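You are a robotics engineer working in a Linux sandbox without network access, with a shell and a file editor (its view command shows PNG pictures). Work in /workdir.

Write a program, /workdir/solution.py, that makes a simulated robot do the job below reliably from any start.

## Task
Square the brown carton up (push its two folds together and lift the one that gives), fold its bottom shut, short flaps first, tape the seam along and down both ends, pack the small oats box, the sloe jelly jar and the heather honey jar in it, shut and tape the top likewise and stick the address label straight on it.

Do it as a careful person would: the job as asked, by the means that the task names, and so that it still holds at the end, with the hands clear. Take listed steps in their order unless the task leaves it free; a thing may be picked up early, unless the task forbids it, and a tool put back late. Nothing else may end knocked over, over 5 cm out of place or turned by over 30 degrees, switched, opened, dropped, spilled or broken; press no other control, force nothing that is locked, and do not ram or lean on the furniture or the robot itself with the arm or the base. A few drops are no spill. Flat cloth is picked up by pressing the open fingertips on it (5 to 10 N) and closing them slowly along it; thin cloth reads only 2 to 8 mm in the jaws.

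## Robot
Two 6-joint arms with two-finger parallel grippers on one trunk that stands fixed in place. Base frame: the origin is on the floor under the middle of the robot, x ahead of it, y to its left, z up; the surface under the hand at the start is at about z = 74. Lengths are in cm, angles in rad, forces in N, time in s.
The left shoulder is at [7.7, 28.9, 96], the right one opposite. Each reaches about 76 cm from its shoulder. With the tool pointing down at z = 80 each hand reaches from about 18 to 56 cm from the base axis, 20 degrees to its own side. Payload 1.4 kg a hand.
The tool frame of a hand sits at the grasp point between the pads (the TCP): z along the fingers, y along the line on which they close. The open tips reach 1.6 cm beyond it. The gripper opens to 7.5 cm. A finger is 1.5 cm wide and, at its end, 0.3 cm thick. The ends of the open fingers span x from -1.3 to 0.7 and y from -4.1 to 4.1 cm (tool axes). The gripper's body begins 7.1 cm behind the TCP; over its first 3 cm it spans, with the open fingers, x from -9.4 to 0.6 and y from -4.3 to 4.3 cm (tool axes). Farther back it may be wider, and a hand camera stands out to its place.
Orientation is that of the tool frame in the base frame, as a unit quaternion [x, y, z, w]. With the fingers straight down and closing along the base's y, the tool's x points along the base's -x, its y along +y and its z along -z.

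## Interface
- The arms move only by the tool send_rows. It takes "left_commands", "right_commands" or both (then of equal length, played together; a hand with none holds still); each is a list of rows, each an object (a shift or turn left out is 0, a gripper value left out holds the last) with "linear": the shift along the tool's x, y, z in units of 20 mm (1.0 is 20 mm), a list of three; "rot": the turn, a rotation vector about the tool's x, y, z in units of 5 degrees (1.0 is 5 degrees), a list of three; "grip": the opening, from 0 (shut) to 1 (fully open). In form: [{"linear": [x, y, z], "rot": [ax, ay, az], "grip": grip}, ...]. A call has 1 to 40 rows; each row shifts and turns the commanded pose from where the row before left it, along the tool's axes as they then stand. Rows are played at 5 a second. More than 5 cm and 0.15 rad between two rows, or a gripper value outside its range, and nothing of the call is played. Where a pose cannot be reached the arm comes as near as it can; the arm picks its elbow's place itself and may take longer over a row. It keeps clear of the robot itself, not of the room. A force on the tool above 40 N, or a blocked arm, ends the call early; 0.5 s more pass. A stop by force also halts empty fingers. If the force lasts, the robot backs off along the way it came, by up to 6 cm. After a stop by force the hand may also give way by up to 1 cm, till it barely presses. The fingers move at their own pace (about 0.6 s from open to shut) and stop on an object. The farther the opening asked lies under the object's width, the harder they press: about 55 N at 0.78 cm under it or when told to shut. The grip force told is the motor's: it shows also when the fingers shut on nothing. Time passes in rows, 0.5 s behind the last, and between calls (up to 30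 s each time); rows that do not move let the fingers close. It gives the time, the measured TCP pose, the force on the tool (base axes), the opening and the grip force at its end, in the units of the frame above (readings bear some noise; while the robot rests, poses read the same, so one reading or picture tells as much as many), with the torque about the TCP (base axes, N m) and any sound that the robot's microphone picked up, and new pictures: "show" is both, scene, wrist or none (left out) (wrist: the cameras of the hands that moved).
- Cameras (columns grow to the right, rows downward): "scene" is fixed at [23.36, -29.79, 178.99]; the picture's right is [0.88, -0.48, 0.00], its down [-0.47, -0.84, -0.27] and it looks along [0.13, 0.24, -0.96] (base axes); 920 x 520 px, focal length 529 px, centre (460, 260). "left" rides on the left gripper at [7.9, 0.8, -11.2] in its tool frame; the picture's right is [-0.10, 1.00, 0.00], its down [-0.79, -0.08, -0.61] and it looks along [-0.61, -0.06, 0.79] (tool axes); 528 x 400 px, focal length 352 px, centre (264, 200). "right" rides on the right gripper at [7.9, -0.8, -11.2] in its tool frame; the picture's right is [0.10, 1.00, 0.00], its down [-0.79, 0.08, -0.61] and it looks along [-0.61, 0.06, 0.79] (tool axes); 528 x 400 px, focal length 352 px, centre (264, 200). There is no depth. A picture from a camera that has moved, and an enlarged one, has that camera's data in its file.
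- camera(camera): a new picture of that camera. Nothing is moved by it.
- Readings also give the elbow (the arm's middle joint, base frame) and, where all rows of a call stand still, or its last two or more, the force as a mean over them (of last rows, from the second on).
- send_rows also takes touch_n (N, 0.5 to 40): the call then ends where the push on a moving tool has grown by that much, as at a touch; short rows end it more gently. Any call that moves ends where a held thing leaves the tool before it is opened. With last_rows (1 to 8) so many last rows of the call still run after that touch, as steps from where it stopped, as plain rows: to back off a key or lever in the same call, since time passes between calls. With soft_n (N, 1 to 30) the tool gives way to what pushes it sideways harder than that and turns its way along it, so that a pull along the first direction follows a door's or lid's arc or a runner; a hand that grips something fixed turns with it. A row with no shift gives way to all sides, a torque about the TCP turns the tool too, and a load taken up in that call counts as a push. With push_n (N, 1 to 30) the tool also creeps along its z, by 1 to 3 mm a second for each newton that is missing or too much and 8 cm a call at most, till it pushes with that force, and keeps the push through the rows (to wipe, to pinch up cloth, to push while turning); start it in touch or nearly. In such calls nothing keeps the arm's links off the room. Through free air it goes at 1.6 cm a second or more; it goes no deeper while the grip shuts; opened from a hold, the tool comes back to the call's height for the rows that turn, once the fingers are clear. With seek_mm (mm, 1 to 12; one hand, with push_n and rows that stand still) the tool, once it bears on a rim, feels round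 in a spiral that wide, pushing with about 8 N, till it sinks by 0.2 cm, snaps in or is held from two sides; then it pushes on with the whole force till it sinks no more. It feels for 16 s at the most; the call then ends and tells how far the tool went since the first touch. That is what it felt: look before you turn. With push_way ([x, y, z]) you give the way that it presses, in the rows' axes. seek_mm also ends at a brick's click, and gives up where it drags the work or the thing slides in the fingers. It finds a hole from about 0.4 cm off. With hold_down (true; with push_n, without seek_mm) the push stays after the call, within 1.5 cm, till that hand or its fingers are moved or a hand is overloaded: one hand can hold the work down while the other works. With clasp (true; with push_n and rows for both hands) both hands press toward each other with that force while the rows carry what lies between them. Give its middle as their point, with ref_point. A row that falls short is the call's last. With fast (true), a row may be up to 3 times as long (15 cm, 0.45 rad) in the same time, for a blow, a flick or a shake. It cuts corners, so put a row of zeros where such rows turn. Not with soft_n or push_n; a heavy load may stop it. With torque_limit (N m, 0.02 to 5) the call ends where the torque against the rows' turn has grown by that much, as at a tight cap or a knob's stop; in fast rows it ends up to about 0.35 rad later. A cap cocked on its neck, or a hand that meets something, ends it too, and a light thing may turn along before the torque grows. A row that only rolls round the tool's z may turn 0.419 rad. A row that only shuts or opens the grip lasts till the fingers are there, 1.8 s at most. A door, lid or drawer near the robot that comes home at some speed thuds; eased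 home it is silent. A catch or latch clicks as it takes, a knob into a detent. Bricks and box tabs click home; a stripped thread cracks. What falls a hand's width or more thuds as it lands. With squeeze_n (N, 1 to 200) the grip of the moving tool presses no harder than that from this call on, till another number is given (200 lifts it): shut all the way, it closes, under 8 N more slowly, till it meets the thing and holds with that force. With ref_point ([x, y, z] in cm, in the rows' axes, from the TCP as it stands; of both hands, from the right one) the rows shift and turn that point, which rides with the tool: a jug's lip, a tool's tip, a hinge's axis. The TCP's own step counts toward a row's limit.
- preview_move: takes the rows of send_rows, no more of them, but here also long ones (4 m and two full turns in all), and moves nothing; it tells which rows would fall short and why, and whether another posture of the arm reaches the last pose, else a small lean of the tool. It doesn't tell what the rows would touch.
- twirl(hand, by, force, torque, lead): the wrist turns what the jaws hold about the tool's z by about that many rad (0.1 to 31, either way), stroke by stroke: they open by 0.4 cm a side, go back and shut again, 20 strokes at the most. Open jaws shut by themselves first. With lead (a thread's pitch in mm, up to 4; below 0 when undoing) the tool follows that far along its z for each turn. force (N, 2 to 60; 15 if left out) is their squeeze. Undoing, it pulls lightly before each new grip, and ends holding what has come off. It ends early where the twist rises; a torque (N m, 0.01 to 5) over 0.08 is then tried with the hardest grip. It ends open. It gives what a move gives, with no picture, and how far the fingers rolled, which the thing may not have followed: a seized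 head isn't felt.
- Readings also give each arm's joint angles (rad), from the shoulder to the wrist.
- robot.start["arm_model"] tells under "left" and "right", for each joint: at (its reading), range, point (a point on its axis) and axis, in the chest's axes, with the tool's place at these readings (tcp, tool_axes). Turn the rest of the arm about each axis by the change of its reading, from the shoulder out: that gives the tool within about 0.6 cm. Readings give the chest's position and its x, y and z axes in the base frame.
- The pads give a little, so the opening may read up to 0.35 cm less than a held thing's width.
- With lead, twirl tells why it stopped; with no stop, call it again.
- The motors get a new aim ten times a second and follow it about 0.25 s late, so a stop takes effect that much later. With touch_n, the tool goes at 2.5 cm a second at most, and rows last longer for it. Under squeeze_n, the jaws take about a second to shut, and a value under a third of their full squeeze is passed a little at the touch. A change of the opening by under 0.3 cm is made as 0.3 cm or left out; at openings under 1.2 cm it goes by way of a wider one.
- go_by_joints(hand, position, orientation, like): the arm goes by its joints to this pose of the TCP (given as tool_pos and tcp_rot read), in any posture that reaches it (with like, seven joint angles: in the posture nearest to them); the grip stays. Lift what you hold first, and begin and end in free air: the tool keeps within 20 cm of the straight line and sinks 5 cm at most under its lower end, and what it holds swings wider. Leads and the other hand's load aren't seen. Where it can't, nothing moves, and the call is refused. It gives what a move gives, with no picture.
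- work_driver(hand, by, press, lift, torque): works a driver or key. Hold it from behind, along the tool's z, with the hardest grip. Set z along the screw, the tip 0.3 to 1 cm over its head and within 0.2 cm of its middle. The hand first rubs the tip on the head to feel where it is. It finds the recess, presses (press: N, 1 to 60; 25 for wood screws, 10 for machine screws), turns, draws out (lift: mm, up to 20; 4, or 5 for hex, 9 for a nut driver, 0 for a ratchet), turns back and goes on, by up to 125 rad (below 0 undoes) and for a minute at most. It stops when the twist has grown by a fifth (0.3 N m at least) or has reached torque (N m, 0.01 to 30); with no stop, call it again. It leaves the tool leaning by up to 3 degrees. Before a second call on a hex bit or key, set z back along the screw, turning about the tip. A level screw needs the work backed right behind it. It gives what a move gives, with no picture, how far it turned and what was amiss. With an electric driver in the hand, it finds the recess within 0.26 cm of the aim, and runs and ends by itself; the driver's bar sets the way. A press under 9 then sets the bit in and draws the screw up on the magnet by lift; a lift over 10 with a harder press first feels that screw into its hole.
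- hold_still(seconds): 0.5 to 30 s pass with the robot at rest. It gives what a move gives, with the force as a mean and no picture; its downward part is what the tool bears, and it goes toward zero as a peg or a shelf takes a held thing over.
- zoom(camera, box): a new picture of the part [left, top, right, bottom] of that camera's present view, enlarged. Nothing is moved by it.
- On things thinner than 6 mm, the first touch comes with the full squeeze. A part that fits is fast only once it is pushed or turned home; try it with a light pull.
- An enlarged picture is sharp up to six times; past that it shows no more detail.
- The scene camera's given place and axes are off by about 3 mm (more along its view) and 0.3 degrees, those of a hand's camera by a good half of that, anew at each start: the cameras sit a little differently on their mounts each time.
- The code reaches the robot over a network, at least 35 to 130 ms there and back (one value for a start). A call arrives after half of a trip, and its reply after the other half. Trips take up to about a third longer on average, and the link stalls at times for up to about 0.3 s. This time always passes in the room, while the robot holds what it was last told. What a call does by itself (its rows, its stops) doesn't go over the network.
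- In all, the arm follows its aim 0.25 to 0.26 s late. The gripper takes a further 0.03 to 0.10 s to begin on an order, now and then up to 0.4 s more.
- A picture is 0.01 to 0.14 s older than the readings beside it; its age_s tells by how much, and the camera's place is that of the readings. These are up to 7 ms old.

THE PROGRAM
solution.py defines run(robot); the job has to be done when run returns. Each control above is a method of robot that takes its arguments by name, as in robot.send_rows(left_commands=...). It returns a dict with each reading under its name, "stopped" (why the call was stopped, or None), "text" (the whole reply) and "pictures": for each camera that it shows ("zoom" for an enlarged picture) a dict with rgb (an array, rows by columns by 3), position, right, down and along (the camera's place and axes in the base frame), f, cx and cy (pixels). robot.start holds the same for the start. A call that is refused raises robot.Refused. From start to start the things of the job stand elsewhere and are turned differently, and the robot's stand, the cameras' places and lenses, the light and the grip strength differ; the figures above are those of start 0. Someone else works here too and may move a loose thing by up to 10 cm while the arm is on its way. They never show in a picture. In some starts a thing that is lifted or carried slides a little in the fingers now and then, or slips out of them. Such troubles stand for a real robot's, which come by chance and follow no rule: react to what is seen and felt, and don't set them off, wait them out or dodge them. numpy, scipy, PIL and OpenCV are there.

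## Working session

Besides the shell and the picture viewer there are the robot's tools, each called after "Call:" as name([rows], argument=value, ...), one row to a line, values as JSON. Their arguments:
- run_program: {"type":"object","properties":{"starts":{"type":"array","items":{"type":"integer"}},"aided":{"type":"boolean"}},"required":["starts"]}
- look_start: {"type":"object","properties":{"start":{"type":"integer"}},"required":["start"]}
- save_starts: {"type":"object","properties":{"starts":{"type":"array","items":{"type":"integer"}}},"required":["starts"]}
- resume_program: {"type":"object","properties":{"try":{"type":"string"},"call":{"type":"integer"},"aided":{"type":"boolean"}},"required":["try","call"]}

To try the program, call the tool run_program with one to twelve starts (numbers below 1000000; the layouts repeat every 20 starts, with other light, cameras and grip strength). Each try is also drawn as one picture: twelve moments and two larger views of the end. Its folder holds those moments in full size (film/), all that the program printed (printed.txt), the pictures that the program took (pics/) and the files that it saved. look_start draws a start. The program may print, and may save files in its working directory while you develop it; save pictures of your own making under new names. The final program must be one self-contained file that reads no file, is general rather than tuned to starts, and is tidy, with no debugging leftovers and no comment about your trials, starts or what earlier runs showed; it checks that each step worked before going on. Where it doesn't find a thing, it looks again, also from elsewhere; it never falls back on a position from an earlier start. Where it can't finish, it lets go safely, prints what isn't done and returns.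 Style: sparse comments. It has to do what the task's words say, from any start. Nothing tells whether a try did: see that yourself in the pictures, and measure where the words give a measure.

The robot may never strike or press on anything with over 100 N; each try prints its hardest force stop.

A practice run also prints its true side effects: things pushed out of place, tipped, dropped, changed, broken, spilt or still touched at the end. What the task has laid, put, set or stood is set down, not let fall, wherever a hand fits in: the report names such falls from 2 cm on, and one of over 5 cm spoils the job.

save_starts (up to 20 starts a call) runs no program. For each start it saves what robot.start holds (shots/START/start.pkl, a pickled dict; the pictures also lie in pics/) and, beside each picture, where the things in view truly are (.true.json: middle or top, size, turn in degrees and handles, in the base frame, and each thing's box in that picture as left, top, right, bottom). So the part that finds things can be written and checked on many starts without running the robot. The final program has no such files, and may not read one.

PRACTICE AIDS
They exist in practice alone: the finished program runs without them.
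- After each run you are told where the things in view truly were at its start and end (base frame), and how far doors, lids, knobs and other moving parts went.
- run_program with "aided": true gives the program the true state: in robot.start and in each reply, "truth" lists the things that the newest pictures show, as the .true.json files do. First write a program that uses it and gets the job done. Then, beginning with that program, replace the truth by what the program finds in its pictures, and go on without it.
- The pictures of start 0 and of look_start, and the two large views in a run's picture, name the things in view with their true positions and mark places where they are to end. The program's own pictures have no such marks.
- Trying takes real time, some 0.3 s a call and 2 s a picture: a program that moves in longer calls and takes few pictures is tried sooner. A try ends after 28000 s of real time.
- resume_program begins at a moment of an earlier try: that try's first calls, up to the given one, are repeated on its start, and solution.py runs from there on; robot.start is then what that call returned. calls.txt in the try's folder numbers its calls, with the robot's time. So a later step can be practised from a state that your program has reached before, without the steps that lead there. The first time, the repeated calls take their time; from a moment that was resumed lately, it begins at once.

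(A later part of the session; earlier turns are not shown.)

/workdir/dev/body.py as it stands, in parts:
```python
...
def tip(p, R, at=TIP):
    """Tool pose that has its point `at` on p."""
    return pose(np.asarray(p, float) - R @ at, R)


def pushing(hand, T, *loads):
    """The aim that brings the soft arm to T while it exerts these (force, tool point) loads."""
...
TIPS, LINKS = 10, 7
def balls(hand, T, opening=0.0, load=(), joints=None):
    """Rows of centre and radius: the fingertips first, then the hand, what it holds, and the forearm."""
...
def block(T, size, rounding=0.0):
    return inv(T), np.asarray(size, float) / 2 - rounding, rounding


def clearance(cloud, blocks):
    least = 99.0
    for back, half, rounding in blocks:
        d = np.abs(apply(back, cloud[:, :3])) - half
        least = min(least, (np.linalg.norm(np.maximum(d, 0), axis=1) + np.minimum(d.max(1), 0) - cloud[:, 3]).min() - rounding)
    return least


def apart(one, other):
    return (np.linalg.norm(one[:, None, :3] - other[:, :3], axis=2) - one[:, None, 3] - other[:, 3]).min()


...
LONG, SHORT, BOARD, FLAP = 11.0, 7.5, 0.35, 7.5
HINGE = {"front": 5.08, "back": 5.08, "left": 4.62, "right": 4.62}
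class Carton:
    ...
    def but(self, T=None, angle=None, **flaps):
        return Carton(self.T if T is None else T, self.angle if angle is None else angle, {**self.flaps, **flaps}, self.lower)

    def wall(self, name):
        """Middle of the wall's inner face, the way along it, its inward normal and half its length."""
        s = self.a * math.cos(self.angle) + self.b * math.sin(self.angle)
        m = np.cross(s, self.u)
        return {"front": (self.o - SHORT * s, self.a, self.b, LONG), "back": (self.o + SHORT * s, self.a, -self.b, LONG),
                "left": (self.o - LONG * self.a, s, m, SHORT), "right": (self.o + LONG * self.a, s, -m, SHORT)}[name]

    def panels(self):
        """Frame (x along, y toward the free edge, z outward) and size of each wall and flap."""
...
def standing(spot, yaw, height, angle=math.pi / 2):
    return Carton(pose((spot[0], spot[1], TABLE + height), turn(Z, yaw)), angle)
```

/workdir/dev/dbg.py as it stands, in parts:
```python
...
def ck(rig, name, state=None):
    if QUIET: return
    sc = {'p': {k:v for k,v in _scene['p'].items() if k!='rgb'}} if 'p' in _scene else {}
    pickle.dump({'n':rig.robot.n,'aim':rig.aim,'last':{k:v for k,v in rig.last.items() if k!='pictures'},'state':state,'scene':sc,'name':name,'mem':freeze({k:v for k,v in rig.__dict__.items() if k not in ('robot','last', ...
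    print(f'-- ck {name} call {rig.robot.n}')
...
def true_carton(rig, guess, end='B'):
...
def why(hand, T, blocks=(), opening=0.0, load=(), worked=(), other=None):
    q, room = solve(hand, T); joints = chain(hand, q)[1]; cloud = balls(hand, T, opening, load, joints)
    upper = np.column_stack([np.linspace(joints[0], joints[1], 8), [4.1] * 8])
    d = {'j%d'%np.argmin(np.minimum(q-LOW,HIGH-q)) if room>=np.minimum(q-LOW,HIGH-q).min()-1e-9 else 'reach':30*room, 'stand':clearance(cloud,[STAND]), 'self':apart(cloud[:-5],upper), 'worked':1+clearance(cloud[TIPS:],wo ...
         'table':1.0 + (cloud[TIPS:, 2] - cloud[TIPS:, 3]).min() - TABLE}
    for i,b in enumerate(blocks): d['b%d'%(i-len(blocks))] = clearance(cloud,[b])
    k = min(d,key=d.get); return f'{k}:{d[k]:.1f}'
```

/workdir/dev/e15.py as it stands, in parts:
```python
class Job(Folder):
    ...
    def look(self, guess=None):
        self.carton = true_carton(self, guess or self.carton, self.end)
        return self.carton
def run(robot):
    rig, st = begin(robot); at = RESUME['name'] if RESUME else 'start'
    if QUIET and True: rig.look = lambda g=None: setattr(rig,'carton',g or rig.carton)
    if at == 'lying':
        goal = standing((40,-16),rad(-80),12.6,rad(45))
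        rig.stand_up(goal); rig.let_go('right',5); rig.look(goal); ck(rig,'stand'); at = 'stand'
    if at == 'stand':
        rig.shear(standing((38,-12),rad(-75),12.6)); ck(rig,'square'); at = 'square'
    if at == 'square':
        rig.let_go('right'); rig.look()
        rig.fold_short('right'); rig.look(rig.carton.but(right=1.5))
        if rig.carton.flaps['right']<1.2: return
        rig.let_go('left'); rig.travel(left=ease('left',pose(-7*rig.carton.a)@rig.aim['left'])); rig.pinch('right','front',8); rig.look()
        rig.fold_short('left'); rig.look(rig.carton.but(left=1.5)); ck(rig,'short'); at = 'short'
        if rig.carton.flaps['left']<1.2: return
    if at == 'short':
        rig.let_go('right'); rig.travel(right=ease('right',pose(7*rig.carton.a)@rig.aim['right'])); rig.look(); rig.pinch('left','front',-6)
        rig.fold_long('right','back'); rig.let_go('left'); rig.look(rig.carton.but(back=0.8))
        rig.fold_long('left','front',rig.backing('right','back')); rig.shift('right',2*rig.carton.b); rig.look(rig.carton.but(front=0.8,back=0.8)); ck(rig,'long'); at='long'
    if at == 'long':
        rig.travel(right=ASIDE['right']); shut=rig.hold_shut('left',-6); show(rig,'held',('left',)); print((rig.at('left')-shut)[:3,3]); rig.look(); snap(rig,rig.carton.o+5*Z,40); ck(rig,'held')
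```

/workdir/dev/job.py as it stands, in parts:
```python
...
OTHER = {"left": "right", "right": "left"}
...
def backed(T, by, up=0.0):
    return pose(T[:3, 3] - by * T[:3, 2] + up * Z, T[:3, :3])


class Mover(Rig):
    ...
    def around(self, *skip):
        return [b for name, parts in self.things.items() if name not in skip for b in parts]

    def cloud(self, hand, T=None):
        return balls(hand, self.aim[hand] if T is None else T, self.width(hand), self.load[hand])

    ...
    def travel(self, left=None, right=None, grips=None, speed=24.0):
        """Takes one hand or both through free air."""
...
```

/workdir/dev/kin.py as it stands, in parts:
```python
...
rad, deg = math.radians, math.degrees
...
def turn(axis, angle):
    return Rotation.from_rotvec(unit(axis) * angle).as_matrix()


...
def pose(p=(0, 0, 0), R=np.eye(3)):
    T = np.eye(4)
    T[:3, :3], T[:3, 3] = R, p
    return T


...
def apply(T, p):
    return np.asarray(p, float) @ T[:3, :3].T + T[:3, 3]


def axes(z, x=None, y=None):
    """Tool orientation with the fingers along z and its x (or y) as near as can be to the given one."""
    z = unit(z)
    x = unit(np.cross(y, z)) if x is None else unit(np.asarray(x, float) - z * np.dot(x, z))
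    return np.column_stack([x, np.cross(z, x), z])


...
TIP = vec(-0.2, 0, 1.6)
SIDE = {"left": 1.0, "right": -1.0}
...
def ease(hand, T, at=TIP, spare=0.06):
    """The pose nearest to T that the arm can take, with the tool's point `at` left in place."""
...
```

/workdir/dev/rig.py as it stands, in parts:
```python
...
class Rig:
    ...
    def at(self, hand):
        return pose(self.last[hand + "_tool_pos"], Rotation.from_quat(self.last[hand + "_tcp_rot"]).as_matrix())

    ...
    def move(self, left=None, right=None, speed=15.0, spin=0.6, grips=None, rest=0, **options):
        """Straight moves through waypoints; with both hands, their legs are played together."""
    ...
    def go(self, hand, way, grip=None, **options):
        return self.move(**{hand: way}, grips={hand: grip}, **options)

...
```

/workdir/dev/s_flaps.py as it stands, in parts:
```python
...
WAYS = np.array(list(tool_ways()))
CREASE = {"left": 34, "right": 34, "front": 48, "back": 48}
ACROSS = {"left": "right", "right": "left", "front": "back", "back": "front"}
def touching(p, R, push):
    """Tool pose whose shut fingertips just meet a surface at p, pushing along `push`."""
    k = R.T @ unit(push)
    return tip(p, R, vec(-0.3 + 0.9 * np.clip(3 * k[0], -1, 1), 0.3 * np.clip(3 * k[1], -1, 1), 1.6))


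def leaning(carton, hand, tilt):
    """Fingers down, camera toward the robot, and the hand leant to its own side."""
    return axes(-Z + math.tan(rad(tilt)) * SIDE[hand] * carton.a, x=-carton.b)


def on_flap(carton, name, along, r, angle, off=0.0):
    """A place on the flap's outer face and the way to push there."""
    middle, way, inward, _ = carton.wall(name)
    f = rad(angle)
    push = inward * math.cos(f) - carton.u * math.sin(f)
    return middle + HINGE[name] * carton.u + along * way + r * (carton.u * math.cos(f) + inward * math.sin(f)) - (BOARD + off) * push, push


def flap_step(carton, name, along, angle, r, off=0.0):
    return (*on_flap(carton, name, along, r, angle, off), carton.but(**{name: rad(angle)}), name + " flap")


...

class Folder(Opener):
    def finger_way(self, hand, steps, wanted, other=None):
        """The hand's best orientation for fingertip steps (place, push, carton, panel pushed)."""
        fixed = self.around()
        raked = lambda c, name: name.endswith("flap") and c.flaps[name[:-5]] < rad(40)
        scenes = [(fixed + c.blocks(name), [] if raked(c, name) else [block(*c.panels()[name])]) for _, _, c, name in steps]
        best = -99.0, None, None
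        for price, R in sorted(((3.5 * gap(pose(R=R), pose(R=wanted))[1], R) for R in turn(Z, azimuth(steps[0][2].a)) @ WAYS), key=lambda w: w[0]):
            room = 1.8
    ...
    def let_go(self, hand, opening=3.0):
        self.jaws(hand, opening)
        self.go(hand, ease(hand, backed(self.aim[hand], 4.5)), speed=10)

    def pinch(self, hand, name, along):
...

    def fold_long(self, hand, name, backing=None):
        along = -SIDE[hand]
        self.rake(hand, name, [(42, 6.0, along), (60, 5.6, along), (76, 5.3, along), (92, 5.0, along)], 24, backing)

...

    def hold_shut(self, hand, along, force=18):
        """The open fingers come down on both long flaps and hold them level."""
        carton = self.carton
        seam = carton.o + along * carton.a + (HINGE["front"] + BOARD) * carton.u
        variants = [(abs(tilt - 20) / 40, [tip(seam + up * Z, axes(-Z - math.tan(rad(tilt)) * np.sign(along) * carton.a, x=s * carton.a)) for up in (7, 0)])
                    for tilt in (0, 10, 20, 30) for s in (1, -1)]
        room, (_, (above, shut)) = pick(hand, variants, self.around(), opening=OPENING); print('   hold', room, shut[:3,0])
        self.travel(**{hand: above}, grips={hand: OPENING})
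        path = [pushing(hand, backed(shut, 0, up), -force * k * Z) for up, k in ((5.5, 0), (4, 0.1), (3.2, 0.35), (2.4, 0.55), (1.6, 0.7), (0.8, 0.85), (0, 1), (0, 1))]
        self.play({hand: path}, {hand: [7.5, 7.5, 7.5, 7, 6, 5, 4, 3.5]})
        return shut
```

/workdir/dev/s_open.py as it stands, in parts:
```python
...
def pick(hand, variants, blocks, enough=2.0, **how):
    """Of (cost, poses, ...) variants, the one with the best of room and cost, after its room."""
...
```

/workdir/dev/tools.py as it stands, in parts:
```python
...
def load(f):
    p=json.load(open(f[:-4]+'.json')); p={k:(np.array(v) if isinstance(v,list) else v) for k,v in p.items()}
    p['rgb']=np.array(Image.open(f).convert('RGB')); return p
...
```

```bash
cd /workdir/dev; python3 - <<'E'
s=open('s_flaps.py').read()
i=s.index("    def fold_long(self"); j=s.index("    def hold_shut")
s=s[:i]+'''    def fold_long(self):
        """A fingertip on each long flap; they push against each other, so the carton stays where it is."""
        carton, names = self.carton, {"left": "front", "right": "back"}
        arc = (18, 6.0), (36, 6.1), (54, 6.0), (72, 5.7), (92, 5.4)
        ways, starts, other = {}, {}, None
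        for h, name in names.items():
            steps = [flap_step(carton, name, -SIDE[h], a, r) for a, r in arc]
            steps = [(p, push, c.but(**{ACROSS[name]: c.flaps[name]}), panel) for p, push, c, panel in steps]
            R = self.finger_way(h, steps, leaning(carton, h, 35), other)
            ways[h] = [touching(p, R, push) for p, push, _, _ in steps]
            other = np.vstack([balls(h, T) for T in ways[h][::2]])
            start = touching(on_flap(carton, name, -SIDE[h], 5.8, 0, 1.0)[0], R, carton.wall(name)[2])
            while clearance(balls(h, start)[:-LINKS], [block(*carton.panels()[name + " flap"])]) < 1.2:
                start = pose(-0.5 * carton.wall(name)[2]) @ start
            starts[h] = ease(h, start)
        self.travel(**starts, grips={"left": 0, "right": 0})
        more = 0.0
        for k, (a, r) in enumerate(arc):
            push = {h: on_flap(carton, name, 0, r, max(15, a - 8))[1] for h, name in names.items()}
            for _ in range(4):
                force = 58 * min(1, 0.4 + a / 60) / r + more
                self.move(**{h: pushing(h, ways[h][k], force * push[h]) for h in names}, speed=10)
                lags = {h: apply(ways[h][k], TIP) - apply(self.at(h), TIP) for h in names}
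                lag = np.mean([lags[h] @ push[h] for h in names])
                print(a, *[carton.T[:3,:3].T@l for l in lags.values()], f'F{force:.1f}', end=''); self.look()
                more = np.clip(more + 1.5 * lag, -2, 6)
                if lag < 0.7:
                    break
        self.move(**{h: [pushing(h, way[2], 2 * push[h]), ease(h, backed(way[1], 3, 1))] for h, way in ways.items()}, speed=10)

'''+s[j:]
open('s_flaps.py','w').write(s)
s=open('e15.py').read()
i=s.index("    if at == 'short':"); j=s.index("    if at == 'long':")
s=s[:i]+"""    if at == 'short':
        rig.let_go('right'); rig.look(); rig.fold_long(); rig.look(rig.carton.but(front=0.8,back=0.8)); ck(rig,'long'); at='long'
        if min(rig.carton.flaps['front'],rig.carton.flaps['back'])<0.6: return
"""+s[j:]
open('e15.py','w').write(s)
E
python3 res.py 49 short; ./build.sh kin.py rig.py body.py job.py s_open.py s_flaps.py dbg.py resume.py e15.py
```

```text
049_start7 call 75
built
```

Call:
resume_program(try="049_start7", call=75, aided=true)

```text
start 7: the program ran to its end; ended at 149 s after 22 calls; force stops 0; side effects: none; picture: runs/050_start7/film.png
truly, at the start (base frame, cm): brown carton middle [38.3, -16.7, 74.2], turned -110.0 degrees; small oats box middle [46.3, 27.3, 75.8], turned 80.0 degrees; brown carton inside top [34.1, -15.2, 81.8], turned -110.0 degrees; sloe jelly jar middle [28.2, 15.1, 77.1], turned -118.0 degrees; heather honey jar middle [23.0, 27.1, 77.1], turned 69.0 degrees; address label middle [45.1, 9.6, 81.5], turned -124.0 degrees; brown carton left bottom flap middle [31.5, -10.5, 74.8], turned to 0.0 degrees (shut 90.0, open 0.0); brown carton front bottom flap middle [29.9, -13.7, 74.2], turned to 0.0 degrees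 (shut 90.0, open 0.0); brown carton left wall middle [39.5, -13.4, 74.8], turned to 2.0 degrees (shut 90.0, open 0.0); label feeder middle [47.3, 8.1, 77.7], turned -124.0 degrees; brown carton back bottom flap middle [24.8, -27.8, 75.1], turned to 0.0 degrees (shut 90.0, open 0.0); brown carton back wall middle [33.2, -30.8, 75.1], turned to 178.0 degrees (shut 90.0, open 0.0); brown carton left top flap middle [47.5, -16.3, 74.8], turned to 0.0 degrees (shut 90.0, open 0.0); brown carton front top flap middle [46.6, -19.7, 74.2], turned to 0.0 degrees (shut 90.0, open 0.0); brown carton back top flap middle [41.6, -33.8, 75.1], turned to 0.0 degrees (shut 90.0, open 0.0)
truly, at the end (base frame, cm): brown carton middle [27.8, -11.3, 86.6], turned -96.0 degrees; small oats box middle [46.3, 27.3, 75.8], turned 80.0 degrees; address label middle [45.1, 9.6, 81.5], turned -124.0 degrees; brown carton back bottom flap middle [41.8, -13.5, 95.3], turned to 18.7 degrees (shut 90.0, open 0.0); brown carton front bottom flap middle [30.5, -11.5, 94.5], turned to 43.5 degrees (shut 90.0, open 0.0); brown carton left bottom flap middle [36.1, -5.1, 91.4], turned to 89.5 degrees (shut 90.0, open 0.0); brown carton right bottom flap middle [34.8, -19.8, 90.7], turned to 99.5 degrees (shut 90.0, open 0.0); brown carton back wall middle [43.0, -13.6, 86.6], turned to 92.6 degrees (shut 90.0, open 0.0); brown carton left wall middle [36.7, -1.3, 86.6], turned to 87.4 degrees (shut 90.0, open 0.0); brown carton right wall middle [34.2, -23.5, 86.6], turned to 87.4 degrees (shut 90.0, open 0.0); brown carton back top flap middle [43.0, -13.6, 77.8], turned to -0.1 degrees (shut 90.0, open 0.0); brown carton front top flap middle [28.0, -11.3, 77.8], turned to 1.6 degrees (shut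 90.0, open 0.0); brown carton left top flap middle [36.7, -1.2, 78.2], turned to -1.3 degrees (shut 90.0, open 0.0); label feeder middle [47.3, 8.1, 77.7], turned -124.0 degrees; carton leaflet middle [75.1, -21.1, 87.3], turned -95.0 degrees; red tape gun middle [43.5, -52.5, 76.9], turned 24.0 degrees
truly, parts that move: brown carton left bottom flap turns from 90 (shut) to 0 (open) degrees: 0 at the start, 0 to 167.2 on the way, 89.5 at the end; brown carton front bottom flap turns from 90 (shut) to 0 (open) degrees: 0 at the start, -3.4 to 77.5 on the way, 43.5 at the end; brown carton left wall turns from 90 (shut) to 0 (open) degrees: 2 at the start, 2 to 92.4 on the way, 87.4 at the end; brown carton back bottom flap turns from 90 (shut) to 0 (open) degrees: 0 at the start, 0 to 37.4 on the way, 18.7 at the end; brown carton back wall turns from 90 (shut) to 0 (open) degrees: 178 at the start, 87.6 to 178 on the way, 92.6 at the end; brown carton left top flap turns from 90 (shut) to 0 (open) degrees: 0 at the start, -1.3 to 0 on the way, -1.3 at the end; brown carton front top flap turns from 90 (shut) to 0 (open) degrees: 0 at the start, -1.9 to 5.3 on the way, 1.6 at the end; brown carton back top flap turns from 90 (shut) to 0 (open) degrees: 0 at the start, -1 to 6.6 on the way, -0.1 at the end
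   o[ 38.1 -12.4  86.6] yaw-74  th87.4 lB=99 rB=100
   finger left [ 0.54  0.   -0.84] [-0. -1. -0.] b-8:4.6 b-8:2.9 b-8:1.9 b-8:1.7 b-8:1.2
   finger right [-0.49  0.49 -0.72] [-0.14 -0.86 -0.49] other:2.1 other:1.6 other:1.6 other:1.4 other:1.7
18 [ 1.18 -1.22  1.04] [-0.48  1.04  1.22] F6.8   o[ 37.1 -12.2  86.6] yaw-92  th92.5 fB=28 kB=21 lB=90 rB=100
36 [ 0.84 -1.13  0.5 ] [-0.68  0.56  1.04] F7.5   o[ 36.8 -12.3  86.6] yaw-94  th91.0 fB=42 kB=27 lB=90 rB=100
54 [ 0.56 -0.78  0.51] [-0.67 -0.22  0.22] F7.7   o[ 36.7 -12.3  86.6] yaw-94  th90.8 fB=57 kB=34 lB=90 rB=100
72 [0.98 0.06 0.82] [-1.08 -0.81  0.47] F8.2   o[ 35.6 -12.1  86.6] yaw-94  th89.3 fB=76 kB=35 lB=90 rB=100 fT=5
92 [ 0.76  0.6  -0.99] [-1.49 -2.01 -0.77] F8.7   o[ 36.3 -12.2  86.6] yaw-94  th89.4 fB=76 kB=36 lB=90 rB=100 kT=4
92 [ 0.73  0.47 -0.84] [-1.56 -2.17 -0.61] F10.3   o[ 36.5 -12.2  86.6] yaw-94  th89.3 fB=77 kB=37 lB=90 rB=100 kT=6
92 [ 0.76  0.44 -0.8 ] [-1.68 -2.22 -0.45] F11.5   o[ 36.5 -12.2  86.6] yaw-94  th89.4 fB=77 kB=37 lB=90 rB=100 kT=6
92 [ 0.74  0.34 -0.69] [-1.78 -2.37 -0.34] F12.7   o[ 36.6 -12.2  86.6] yaw-94  th89.4 fB=78 kB=37 lB=90 rB=100 kT=7
   o[ 35.4 -12.4  86.6] yaw-96  th87.4 fB=44 kB=19 lB=90 rB=100
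-- ck long call 97
```

```bash
cd /workdir/dev; python3 - <<'E'
s=open('s_flaps.py').read()
i=s.index("    def fold_long(self"); j=s.index("    def hold_shut")
s=s[:i]+'''    def press_through(self, hand, name, arc, R, held, load, give):
        """Takes a flap through the (angle, radius, place) steps. The other hand stays at `held` and bears `load` of the push."""
        carton, holder = self.carton, OTHER[hand]
        inward = carton.wall(name)[2]
        more, brace, drift = 0.0, np.zeros(3), np.zeros(3)
        here = apply(self.at(holder), TIP)
        for a, r, along in arc:
            p, push = on_flap(carton, name, along, r, a)
            T = touching(p, R, push)
            push = on_flap(carton, name, 0, r, max(20, a - 10))[1]
            for _ in range(4):
                force = (CREASE[name] * min(1.1, 0.7 + a / 150) / r + more) * push
                shifted = pose(drift + give * (force @ inward) * inward) @ T
                self.move(**{hand: pushing(hand, shifted, force), holder: pushing(holder, held, brace + load(force))}, speed=10)
                drift = inward * ((apply(self.at(holder), TIP) - here) @ inward)
                lag = apply(shifted, TIP) - apply(self.at(hand), TIP)
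                print(a, np.round(np.array([inward,np.cross(Z,inward),Z])@lag,1), f'F{force@push:.1f} d{drift@inward:.1f}', end=''); self.look()
                more, brace = np.clip(more + 1.5 * lag @ push, -1, 6), 0.6 * brace - drift
                if lag @ push < 0.6:
                    break
        return shifted, force

    def approach(self, hand, name, arc, tilt):
        carton = self.carton
        inward = carton.wall(name)[2]
        steps = [flap_step(carton, name, arc[0][2], 0, 5.3, 2.0)] + [flap_step(carton, name, along, a, r) for a, r, along in arc]
        R = self.finger_way(hand, steps, leaning(carton, hand, tilt), self.cloud(OTHER[hand]))
        start = touching(steps[0][0], R, inward)
        while clearance(balls(hand, start)[:-LINKS], [block(*carton.panels()[name + " flap"])]) < 1.3:
            start = pose(-0.5 * inward) @ start
        self.travel(**{hand: ease(hand, start)}, grips={hand: 0})
        return R

    def fold_long(self):
        arc = lambda along: [(a, r, along) for a, r in ((23, 5.7), (42, 6.2), (60, 6.1), (76, 5.6), (92, 5.3))]
        self.pinch("left", "front", -3)
        R = self.approach("right", "back", arc(1), 24)
        T, force = self.press_through("right", "back", arc(1), R, self.at("left"), lambda f: -f * [1, 1, 0] - 2 * Z, 0.12)
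        self.let_go("left"); self.look()
        R = self.approach("left", "front", arc(-2), 33)
        T, force2 = self.press_through("left", "front", arc(-2), R, T, lambda f: force - 3 * Z, 0.0)
        self.move(**{h: [pushing(h, backed(self.at(h), 0, 2), -4 * Z), ease(h, backed(self.at(h), 3, 5))] for h in SIDE}, speed=10)

'''+s[j:]
s=s.replace('"front": 48, "back": 48','"front": 54, "back": 54')
open('s_flaps.py','w').write(s)
s=open('e15.py').read()
s=s.replace("rig.let_go('right'); rig.look(); rig.fold_long()","rig.let_go('right'); rig.travel(right=ease('right',pose(5*rig.carton.a+5*rig.carton.b)@rig.aim['right'])); rig.look(); rig.fold_long()")
open('e15.py','w').write(s)
E
./build.sh kin.py rig.py body.py job.py s_open.py s_flaps.py dbg.py resume.py e15.py
```

```text
built
```

Call:
resume_program(try="049_start7", call=75, aided=true)

```text
start 7: the program ran to its end; ended at 169 s after 34 calls; force stops 0; side effects: none; picture: runs/051_start7/film.png
truly, at the start (base frame, cm): brown carton middle [38.3, -16.7, 74.2], turned -110.0 degrees; small oats box middle [46.3, 27.3, 75.8], turned 80.0 degrees; brown carton inside top [34.1, -15.2, 81.8], turned -110.0 degrees; sloe jelly jar middle [28.2, 15.1, 77.1], turned -118.0 degrees; heather honey jar middle [23.0, 27.1, 77.1], turned 69.0 degrees; address label middle [45.1, 9.6, 81.5], turned -124.0 degrees; brown carton left bottom flap middle [31.5, -10.5, 74.8], turned to 0.0 degrees (shut 90.0, open 0.0); brown carton front bottom flap middle [29.9, -13.7, 74.2], turned to 0.0 degrees (shut 90.0, open 0.0); brown carton left wall middle [39.5, -13.4, 74.8], turned to 2.0 degrees (shut 90.0, open 0.0); label feeder middle [47.3, 8.1, 77.7], turned -124.0 degrees; brown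 carton back bottom flap middle [24.8, -27.8, 75.1], turned to 0.0 degrees (shut 90.0, open 0.0); brown carton back wall middle [33.2, -30.8, 75.1], turned to 178.0 degrees (shut 90.0, open 0.0); brown carton left top flap middle [47.5, -16.3, 74.8], turned to 0.0 degrees (shut 90.0, open 0.0); brown carton front top flap middle [46.6, -19.7, 74.2], turned to 0.0 degrees (shut 90.0, open 0.0); brown carton back top flap middle [41.6, -33.8, 75.1], turned to 0.0 degrees (shut 90.0, open 0.0)
truly, at the end (base frame, cm): brown carton middle [36.0, -14.7, 86.6], turned -115.0 degrees; small oats box middle [46.3, 27.3, 75.8], turned 80.0 degrees; brown carton inside top [43.0, -18.0, 91.1], turned -115.0 degrees; heather honey jar middle [23.0, 27.1, 77.1], turned 69.0 degrees; address label middle [45.1, 9.6, 81.5], turned -124.0 degrees; brown carton front bottom flap middle [35.9, -14.7, 95.5], turned to -0.6 degrees (shut 90.0, open 0.0); brown carton left bottom flap middle [45.8, -11.5, 91.4], turned to 89.4 degrees (shut 90.0, open 0.0); brown carton back bottom flap middle [48.2, -21.1, 95.2], turned to 24.2 degrees (shut 90.0, open 0.0); brown carton right bottom flap middle [39.9, -25.1, 90.7], turned to 99.0 degrees (shut 90.0, open 0.0); brown carton back wall middle [49.7, -21.8, 86.6], turned to 92.6 degrees (shut 90.0, open 0.0); brown carton left wall middle [47.5, -8.1, 86.6], turned to 87.4 degrees (shut 90.0, open 0.0); brown carton right wall middle [38.1, -28.4, 86.6], turned to 87.4 degrees (shut 90.0, open 0.0); brown carton front top flap middle [36.0, -14.7, 77.8], turned to -0.4 degrees (shut 90.0, open 0.0); brown carton left top flap middle [47.5, -8.0, 78.2], turned to -1.3 degrees (shut 90.0, open 0.0); brown carton back top flap middle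 [49.6, -21.7, 77.8], turned to 1.0 degrees (shut 90.0, open 0.0); label feeder middle [47.3, 8.1, 77.7], turned -124.0 degrees
truly, parts that move: brown carton left bottom flap turns from 90 (shut) to 0 (open) degrees: 0 at the start, 0 to 98.7 on the way, 89.4 at the end; brown carton front bottom flap turns from 90 (shut) to 0 (open) degrees: 0 at the start, -4.9 to 7.1 on the way, -0.6 at the end; brown carton left wall turns from 90 (shut) to 0 (open) degrees: 2 at the start, 2 to 91.2 on the way, 87.4 at the end; brown carton back bottom flap turns from 90 (shut) to 0 (open) degrees: 0 at the start, 0 to 33.4 on the way, 24.2 at the end; brown carton back wall turns from 90 (shut) to 0 (open) degrees: 178 at the start, 88.8 to 178 on the way, 92.6 at the end; brown carton left top flap turns from 90 (shut) to 0 (open) degrees: 0 at the start, -1.3 to 0 on the way, -1.3 at the end; brown carton front top flap turns from 90 (shut) to 0 (open) degrees: 0 at the start, -0.5 to 2.7 on the way, -0.4 at the end; brown carton back top flap turns from 90 (shut) to 0 (open) degrees: 0 at the start, -1.2 to 1.4 on the way, 1 at the end
   o[ 38.1 -12.4  86.6] yaw-74  th87.4 lB=99 rB=100
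   pinch 2.0
   finger right [-0.39  0.39 -0.84] [-0.08 -0.92 -0.39] other:0.7 other:-0.2 other:-0.4 other:0.0 other:0.9 b-10:0.5
23 [-0.1 -0.5  0.7] F8.1 d-0.1   o[ 37.7 -12.5  87.2] yaw-76 [ 0.07  0.02 -1.  ] th89.5 fB=6 kB=24 lB=90 rB=100
42 [ 0.7 -0.8  0.5] F8.0 d0.2   o[ 37.4 -12.8  87.2] yaw-77 [ 0.08  0.02 -1.  ] th88.7 fB=7 kB=30 lB=90 rB=100
60 [-4.2 -0.5  2.6] F9.7 d-2.3   o[ 40.6 -11.3  86.9] yaw-74  th87.5 kB=33 lB=90 rB=100
76 [-5.6 -0.8  3.5] F9.6 d-1.8   o[ 40.1 -11.3  86.6] yaw-72  th87.5 kB=28 lB=90 rB=100
92 [-3.4 -1.   2.6] F10.2 d-1.4   o[ 39.8 -11.3  86.6] yaw-72  th87.5 kB=16 lB=90 rB=100
   o[ 39.6 -11.4  86.9] yaw-70  th87.4 fB=-5 kB=18 lB=90 rB=99
   finger left [ 0.26  0.3  -0.92] [ 0.04 -0.95 -0.3 ] other:4.2 other:2.2 other:1.6 other:1.4 other:1.1 b-8:1.1
23 [-3.7 -1.   0.4] F8.1 d-0.6   o[ 43.3 -15.7  86.6] yaw-101  th87.5 kB=24 lB=90 rB=99
42 [-2.6 -1.  -0.1] F7.5 d-0.3   o[ 43.4 -15.7  86.6] yaw-102  th87.5 kB=24 lB=90 rB=99
60 [-2.2 -1.8  1. ] F8.7 d0.0   o[ 43.6 -16.5  86.6] yaw-113  th91.0 kB=22 lB=90 rB=99
76 [-0.7 -2.1  0.8] F9.6 d0.3   o[ 43.7 -16.6  86.6] yaw-113  th90.8 fB=4 kB=21 lB=90 rB=99
92 [ 0.6 -2.4  0.7] F10.2 d0.5   o[ 43.6 -16.6  86.6] yaw-114  th91.3 fB=7 kB=18 lB=90 rB=99
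   o[ 42.8 -18.2  86.6] yaw-115  th87.4 kB=24 lB=89 rB=99
-- ck long call 109
```

```bash
cd /workdir/dev; cat crop.py; ls ../runs/051_start7/pics | tail -30 | tr '\n' ' '; RUN=51 python3 crop.py 40 -12 94 36 3 -13 -12 -11 -10 -9 -8
```

```text
# crop.py x y z span cols idx... : crops of the latest run's scene pictures round a point
exec(open('/workdir/dev/tools.py').read())
R=os.environ.get('RUN') and glob.glob('/workdir/runs/%03d_*'%int(os.environ['RUN']))[0] or latest()
c=np.array(sys.argv[1:4],float); span=float(sys.argv[4]); cols=int(sys.argv[5])
fs=sorted([f for f in glob.glob(R+'/pics/*.png') if f.endswith(('scene.png','zoom.png'))])
idx=[int(i) for i in sys.argv[6:]] or range(len(fs))
ims=[]; W=min(500,1500//cols)
for i in idx:
    p=load(fs[i]); u,v=project(p,c); k=p['f']/((c-p['position'])@p['along'])*span/2
    im=cv2.warpAffine(p['rgb'],np.array([[W/2/k,0,W/2-u*W/2/k],[0,W/2/k,W/2-v*W/2/k]]),(W,W),flags=cv2.INTER_CUBIC)
    cv2.putText(im,f'{i} '+os.path.basename(fs[i])[:-4],(3,14),0,0.5,(255,255,0)); ims.append(im)
while len(ims)%cols: ims.append(0*ims[0])
save(np.vstack([np.hstack(ims[i:i+cols]) for i in range(0,len(ims),cols)])); print(len(fs),[os.path.basename(f)[:3] for f in fs])
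100_scene.json 100_scene.png 104_scene.json 104_scene.png 111_scene.json 111_scene.png 113_scene.json 113_scene.png 115_scene.json 115_scene.png 117_scene.json 117_scene.png 119_scene.json 119_scene.png 122_scene.json 122_scene.png 125_scene.json 125_scene.png 127_scene.json 127_scene.png 129_scene.json 129_scene.png 131_scene.json 131_scene.png 133_scene.json 133_scene.png 135_scene.json 135_scene.png 14 ['100', '104', '111', '113', '115', '117', '119', '122', '125', '127', '129', '131', '133', '135']
```

View /workdir/pics/z.jpg

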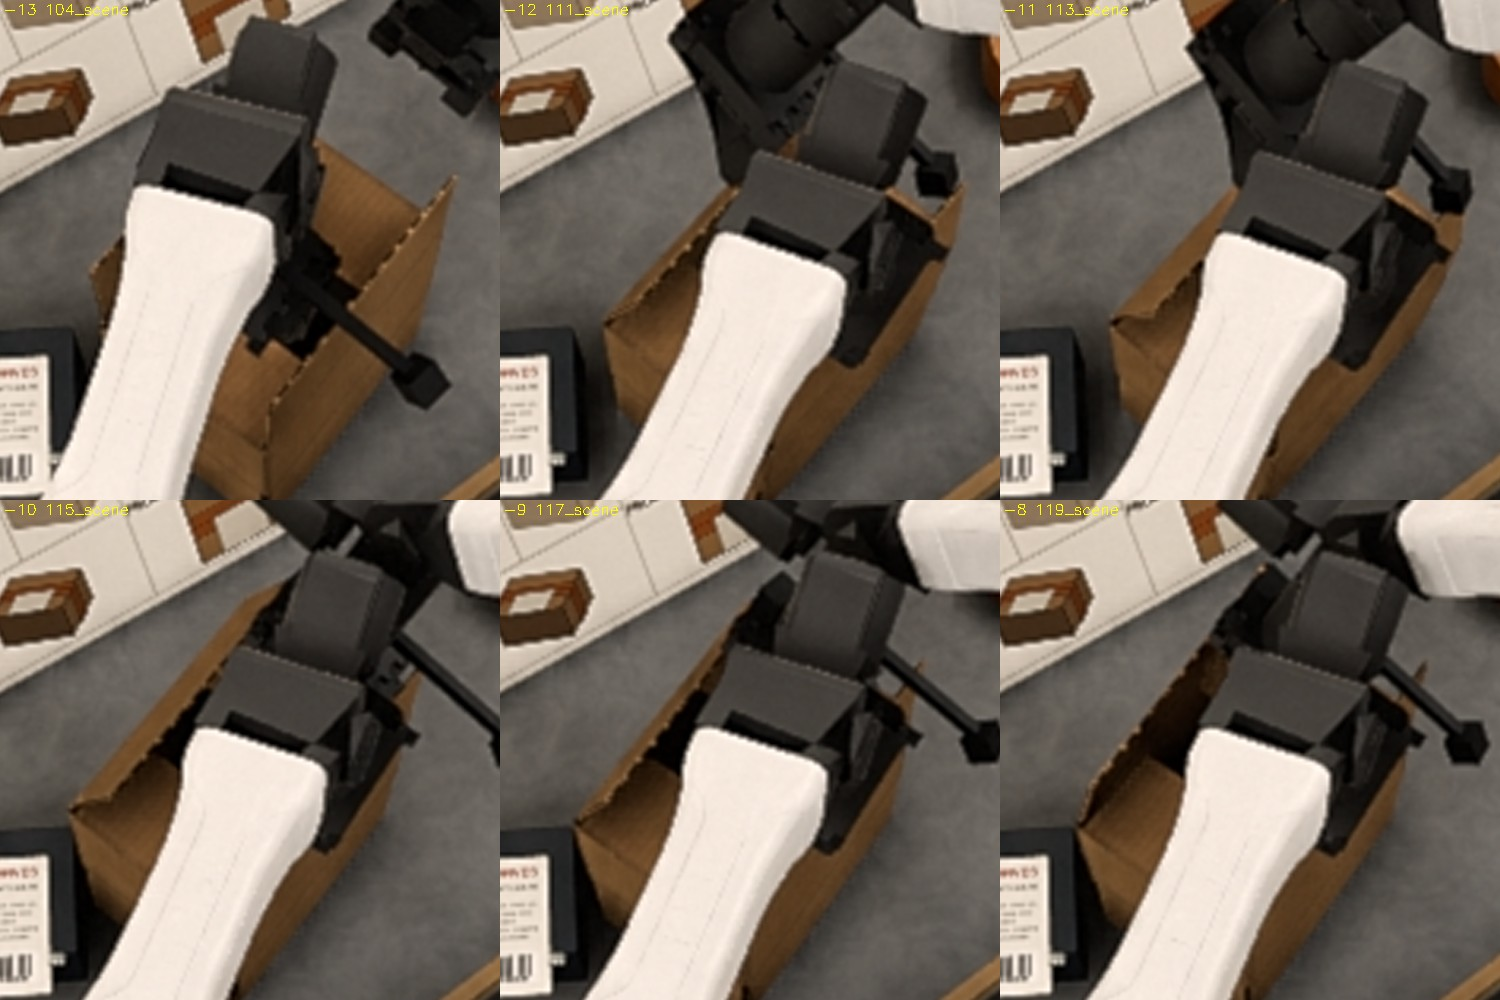

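```bash
cd /workdir/dev; cat > rel.py <<'E'
# rel.py run hand flap [first last] : fingertip relative to a flap's hinge in each logged picture
import sys,glob,pickle,io,contextlib
src=''.join(open(f).read() for f in 'kin.py rig.py body.py job.py s_open.py s_flaps.py dbg.py'.split()); exec(src)
L=pickle.load(open(glob.glob('/workdir/runs/%03d_*'%int(sys.argv[1]))[0]+'/log.pkl','rb'))
hand,name=sys.argv[2:4]; lo,hi=(int(v) for v in sys.argv[4:6]) if len(sys.argv)>4 else (0,99)
class R:
    things={}
    class robot: start={}
    def picture(s,c): pass
c=standing((40,0),0,12.6)
for i,l in enumerate(L[lo:hi]):
    r=R(); r._truth=l['truth']
    with contextlib.redirect_stdout(io.StringIO()): c=true_carton(r,c)
    m,way,inw,_=c.wall(name); p=apply(l[hand],TIP)-m-HINGE[name]*c.u
    cl=balls(hand,l[hand]); f=block(*c.panels()[name+' flap']); k=int(np.argmin([clearance(b[None],[f]) for b in cl]))
    o=OTHER[hand]; co=balls(o,l[o],l['last'][o+'_width'])
    print(lo+i,'tip along %.1f in %.1f up %.1f r %.1f ang %.0f | flap %.0f'%(p@way,p@inw,p@c.u,math.hypot(p@inw,p@c.u),deg(math.atan2(p@inw,p@c.u)),deg(c.flaps[name])),'ball',k,'%.1f'%clearance(cl,[f]),'| other-flap %.1f hands %.1f'%(clearance(co,[f]),apart(cl,co)),'F',c.T[:3,:3].T@l['last'][hand+'_contact_force'],c.T[:3,:3].T@l['last'][o+'_contact_force'])
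E
python3 rel.py 51 right back 1 7; python3 rel.py 50 right back 1 9; python3 rel.py 50 left front 1 9
```

```text
1 tip along 1.5 in 1.0 up 4.0 r 4.1 ang 15 | flap 24 ball 7 -0.3 | other-flap 7.9 hands 2.1 F [0.79 9.5  2.7 ] [-0.25 -6.84  2.92]
2 tip along 1.5 in 1.5 up 3.7 r 4.0 ang 22 | flap 30 ball 7 -0.1 | other-flap 7.3 hands 2.1 F [-0.02 11.1   2.1 ] [-0.1  -6.42  1.83]
3 tip along 1.8 in 12.1 up 1.0 r 12.1 ang 85 | flap 33 ball 23 1.6 | other-flap 9.2 hands 0.3 F [-0.14 -0.46  0.81] [ 0.71 -0.39  0.72]
4 tip along 2.1 in 10.7 up -1.4 r 10.7 ang 97 | flap 28 ball 23 -0.4 | other-flap 9.7 hands 2.4 F [-0.26 -3.07  0.29] [-0.95  0.62  0.6 ]
5 tip along 2.3 in 8.5 up -2.0 r 8.7 ang 103 | flap 16 ball 22 -0.6 | other-flap 10.6 hands 3.8 F [-0.41 -2.18  4.4 ] [-0.89  3.35 -0.7 ]
6 tip along 2.2 in 8.3 up -2.4 r 8.7 ang 106 | flap 18 ball 22 -0.7 | other-flap 11.4 hands 5.0 F [ 0.53 -2.24  3.41] [-2.9   2.13 -3.52]
1 tip along 0.6 in 0.5 up 5.0 r 5.0 ang 6 | flap 21 ball 6 0.2 | other-flap 4.5 hands 5.8 F [-0.52  7.09  1.69] [-4.23 -8.54 -1.4 ]
2 tip along 0.6 in 1.4 up 4.6 r 4.8 ang 17 | flap 27 ball 6 -0.0 | other-flap 3.0 hands 5.4 F [-1.02  3.24  1.8 ] [-2.05 -8.36  1.  ]
3 tip along 0.7 in 1.9 up 4.1 r 4.5 ang 24 | flap 34 ball 6 0.1 | other-flap 1.0 hands 4.7 F [-1.17  5.44  6.39] [ 0.87 -4.04  4.21]
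4 tip along 0.9 in 0.7 up 2.2 r 2.3 ang 19 | flap 35 ball 6 -0.1 | other-flap -0.9 hands 5.2 F [-1.59  6.61  5.69] [ 0.72 -6.75  7.01]
5 tip along 1.0 in 0.3 up 1.5 r 1.5 ang 12 | flap 36 ball 6 -0.2 | other-flap -0.8 hands 5.5 F [-2.56  4.83  7.7 ] [-1.12 -6.28 13.81]
6 tip along 1.0 in 0.3 up 1.3 r 1.4 ang 14 | flap 37 ball 6 -0.3 | other-flap -0.8 hands 5.5 F [-1.38  6.42  9.2 ] [-2.9  -9.43 14.61]
7 tip along 1.1 in 0.3 up 1.2 r 1.2 ang 12 | flap 37 ball 6 -0.3 | other-flap -0.8 hands 5.6 F [-1.28  4.92  8.5 ] [-0.39 -6.65 15.7 ]
8 tip along 1.1 in 0.2 up 1.1 r 1.1 ang 10 | flap 37 ball 6 -0.3 | other-flap -0.8 hands 5.6 F [-1.88  6.29 10.19] [-0.67 -6.95 16.31]
1 tip along -0.7 in 2.3 up 4.9 r 5.4 ang 25 | flap 28 ball 4 -0.7 | other-flap 2.6 hands 5.8 F [-4.23 -8.54 -1.4 ] [-0.52  7.09  1.69]
2 tip along -0.5 in 4.4 up 4.8 r 6.5 ang 42 | flap 42 ball 0 -0.6 | other-flap 3.6 hands 5.4 F [-2.05 -8.36  1.  ] [-1.02  3.24  1.8 ]
3 tip along -0.6 in 5.6 up 3.5 r 6.6 ang 58 | flap 57 ball 0 -0.6 | other-flap 5.1 hands 4.7 F [ 0.87 -4.04  4.21] [-1.17  5.44  6.39]
4 tip along -0.7 in 6.4 up 1.5 r 6.5 ang 77 | flap 76 ball 0 -0.6 | other-flap 4.5 hands 5.2 F [ 0.72 -6.75  7.01] [-1.59  6.61  5.69]
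5 tip along -0.6 in 6.2 up 1.4 r 6.3 ang 78 | flap 76 ball 1 -0.5 | other-flap 3.0 hands 5.5 F [-1.12 -6.28 13.81] [-2.56  4.83  7.7 ]
6 tip along -0.6 in 6.1 up 1.2 r 6.2 ang 79 | flap 77 ball 1 -0.6 | other-flap 2.8 hands 5.5 F [-2.9  -9.43 14.61] [-1.38  6.42  9.2 ]
7 tip along -0.6 in 6.1 up 1.2 r 6.2 ang 79 | flap 77 ball 1 -0.5 | other-flap 2.6 hands 5.6 F [-0.39 -6.65 15.7 ] [-1.28  4.92  8.5 ]
8 tip along -0.6 in 6.1 up 1.1 r 6.2 ang 80 | flap 78 ball 1 -0.5 | other-flap 2.5 hands 5.6 F [-0.67 -6.95 16.31] [-1.88  6.29 10.19]
```

```bash
cd /workdir/dev; python3 - <<'E'
s=open('s_flaps.py').read()
i=s.index("    def press_through(self"); j=s.index("    def hold_shut")
s=s[:i]+'''    def fold_long(self):
        """The right hand takes the back flap by its edge; the left ploughs the front flap down with its sloped side and keeps it there."""
        carton, fixed = self.carton, self.around()
        room, (_, _, back) = back_hand(carton, fixed); print('   back', room)
        self.travel(right=ease("right", backed(back[0], 4.5)), grips={"right": 4.5})
        self.go("right", back[0], speed=8)
        self.go("right", back[1], grip=0, rest=3, squeeze_n=25); self.look()
        room, (_, front) = front_hand(carton, fixed, np.vstack([balls("right", T, 3) for T in back[1:]])); print('   front', room)
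        self.travel(left=ease("left", front[0]), grips={"left": 0})
        for T, (a, r, _, force) in zip(front[1:], PLOUGH):
            force = force * on_flap(carton, "front", 0, r, max(45, a - 5))[1]
            self.move(left=pushing("left", T, force), right=pushing("right", back[1], -force * [1, 1, 0] - 2 * Z), speed=8)
            print(a, carton.T[:3,:3].T@(apply(T,TIP)-apply(self.at('left'),TIP)), end=''); self.look()
        for T, (a, lean, opening, r, force) in zip(back[2:], HOOK):
            force = force * on_flap(carton, "back", 0, r, a - 5)[1]
            self.move(left=pushing("left", front[-1], -15 * Z - 0.3 * force * [1, 1, 0]), right=pushing("right", T, force), grips={"right": opening if opening > 1 else 0}, speed=8)
            print(a, carton.T[:3,:3].T@(apply(T,TIP)-apply(self.at('right'),TIP)), end=''); self.look()

'''+s[j:]
s=s.replace("class Folder(Opener):",'''PLOUGH = (22, 5.6, 0, 5), (42, 5.8, 0, 7.5), (58, 5.7, 0.15, 8.5), (75, 5.0, 0.55, 10.5), (91, 4.3, 1, 15)
HOOK = (30, 30, BOARD, 4.6, 0), (52, 50, BOARD, 4.6, 2), (63, 45, 1.7, 4.8, 8), (74, 33, 2.7, 5.0, 10), (84, 18, 3.6, 5.1, 12), (91, 3, 4.5, 5.2, 17)


def astride(carton, name, along, tilt, roll, angle, lean, opening, r):
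    """Tool pose with the outer fingertip on a flap and the inner one beyond its edge."""
    _, way, inward, _ = carton.wall(name)
    up, across = (carton.u * math.cos(rad(a)) + inward * math.sin(rad(a)) for a in (lean, lean + 90))
    return tip(on_flap(carton, name, along, r, angle)[0] + opening / 2 * across, axes(math.tan(rad(tilt)) * way - up, x=roll * way))


def back_hand(carton, blocks):
    variants = []
    for tilt, roll, along, lean in itertools.product((-33, -22, -10, 0, 12), (1, -1), (3, 5), (0, 10, 20)):
        steps = (0, lean, BOARD, 4.6), (lean, lean, BOARD, 4.6), *(step[:4] for step in HOOK)
        way = [astride(carton, "back", along + 2 * (roll > 0), tilt, roll, *step) for step in steps]
        variants.append((abs(tilt + 22) / 60 + lean / 25 + along / 20, way[1:], way))
    room,v = pick("right", variants, blocks, opening=3.0); print(carton.T[:3,:3].T@v[1][0][:3,2], carton.T[:3,:3].T@v[1][0][:3,0], [why('right',T,blocks,3.0) for T in v[2]])
    return room,v


def front_hand(carton, blocks, other):
    sweep = [block(*carton.but(back=rad(a)).panels()["back flap"]) for a in (25, 45, 65)]
    variants = []
    for along, tilt, (first, last), roll in itertools.product((-3, -5, -7), (33, 42), ((0, 35), (8, 35), (0, 45), (0, 25)), (0, -20)):
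        at = lambda s: turn(carton.a, rad(first + s * (last - first))) @ leaning(carton, "left", tilt) @ turn(Z, -s * rad(roll))
        way = [touching(p, at(s), push) for a, r, s, _ in PLOUGH for p, push in [on_flap(carton, "front", along, r, a)]]
        start = touching(on_flap(carton, "front", along, 5.8, 0, 3.2)[0], at(0), carton.b)
        cramped = max(0, 0.8 - clearance(balls("left", way[-1]), sweep))
        variants.append((cramped + abs(along) / 15 + tilt / 60 + first / 15 + last / 100, [start] + way))
    room,v = pick("left", variants, blocks, other=other); print(v[0], carton.T[:3,:3].T@(apply(v[1][0],TIP)-carton.o), carton.T[:3,:3].T@v[1][0][:3,2], carton.T[:3,:3].T@v[1][-1][:3,2], [why('left',T,blocks,other=other) for T in v[1]])
    return room,v


class Folder(Opener):''')
open('s_flaps.py','w').write(s)
s=open('e15.py').read()
s=s.replace("rig.travel(right=ease('right',pose(5*rig.carton.a+5*rig.carton.b)@rig.aim['right'])); rig.look()","rig.travel(left=ease('left',pose(-6*rig.carton.a-8*rig.carton.b)@rig.aim['left'])); rig.look()")
s=s[:s.index("    if at == 'long':")]
open('e15.py','w').write(s)
E
cat > t3.py <<'E'
exec(''.join(open(f).read() for f in 'kin.py rig.py body.py job.py s_open.py s_flaps.py dbg.py'.split()))
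for spot,yaw,h in (((38,-12),-75,12.6),((44,-14),-75,12.6),((36,-20),-80,12.6),((42,-14),-75,5.4)):
    c=standing(spot,rad(yaw),h); print(spot,yaw,h)
    room,(_,_,back)=back_hand(c,[])
    front_hand(c,[],np.vstack([balls("right", T, 3) for T in back[1:]]))
E
python3 t3.py
```

```text
(38, -12) -75 12.6
[-0.37  0.   -0.93] [-0.93  0.    0.37] ['j3:1.7', 'j3:1.7', 'self:17.4', 'self:13.6', 'self:13.8', 'self:15.6', 'self:17.1', 'j3:13.7']
1.1333333333333333 [ -5.   -12.05  10.88] [ 0.54  0.   -0.84] [ 0.54  0.35 -0.76] ['other:2.4', 'other:2.3', 'other:2.2', 'other:2.5', 'other:3.0', 'other:2.9']
(44, -14) -75 12.6
[-0.37  0.16 -0.91] [ 0.93  0.07 -0.37] ['j3:3.2', 'j3:4.2', 'j5:12.9', 'j5:13.0', 'j5:12.9', 'j5:12.7', 'j5:12.6', 'j3:8.8']
1.1333333333333333 [ -5.   -12.05  10.88] [ 0.54  0.   -0.84] [ 0.54  0.35 -0.76] ['other:3.8', 'other:2.2', 'other:2.4', 'other:3.0', 'other:3.4', 'other:3.4']
(36, -20) -80 12.6
[-0.37  0.   -0.93] [-0.93  0.    0.37] ['j3:3.0', 'j3:3.0', 'self:17.0', 'self:12.5', 'self:12.8', 'self:14.7', 'self:16.6', 'j3:12.8']
1.1333333333333333 [ -5.   -12.05  10.88] [ 0.54 -0.   -0.84] [ 0.54  0.35 -0.76] ['other:2.4', 'other:2.3', 'other:2.2', 'other:2.5', 'other:3.0', 'other:2.9']
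(42, -14) -75 5.4
[-0.37  0.   -0.93] [ 0.93 -0.   -0.37] ['j3:4.2', 'j3:4.2', 'j5:13.2', 'self:12.2', 'self:12.6', 'j5:13.0', 'j5:13.0', 'j5:13.1']
1.1333333333333333 [ -5.   -12.05  10.88] [ 0.54  0.   -0.84] [ 0.54  0.35 -0.76] ['other:3.8', 'other:2.2', 'other:2.4', 'other:3.0', 'other:3.4', 'other:3.4']
```

```bash
cd /workdir/dev; ./build.sh kin.py rig.py body.py job.py s_open.py s_flaps.py dbg.py resume.py e15.py
```

```text
built
```

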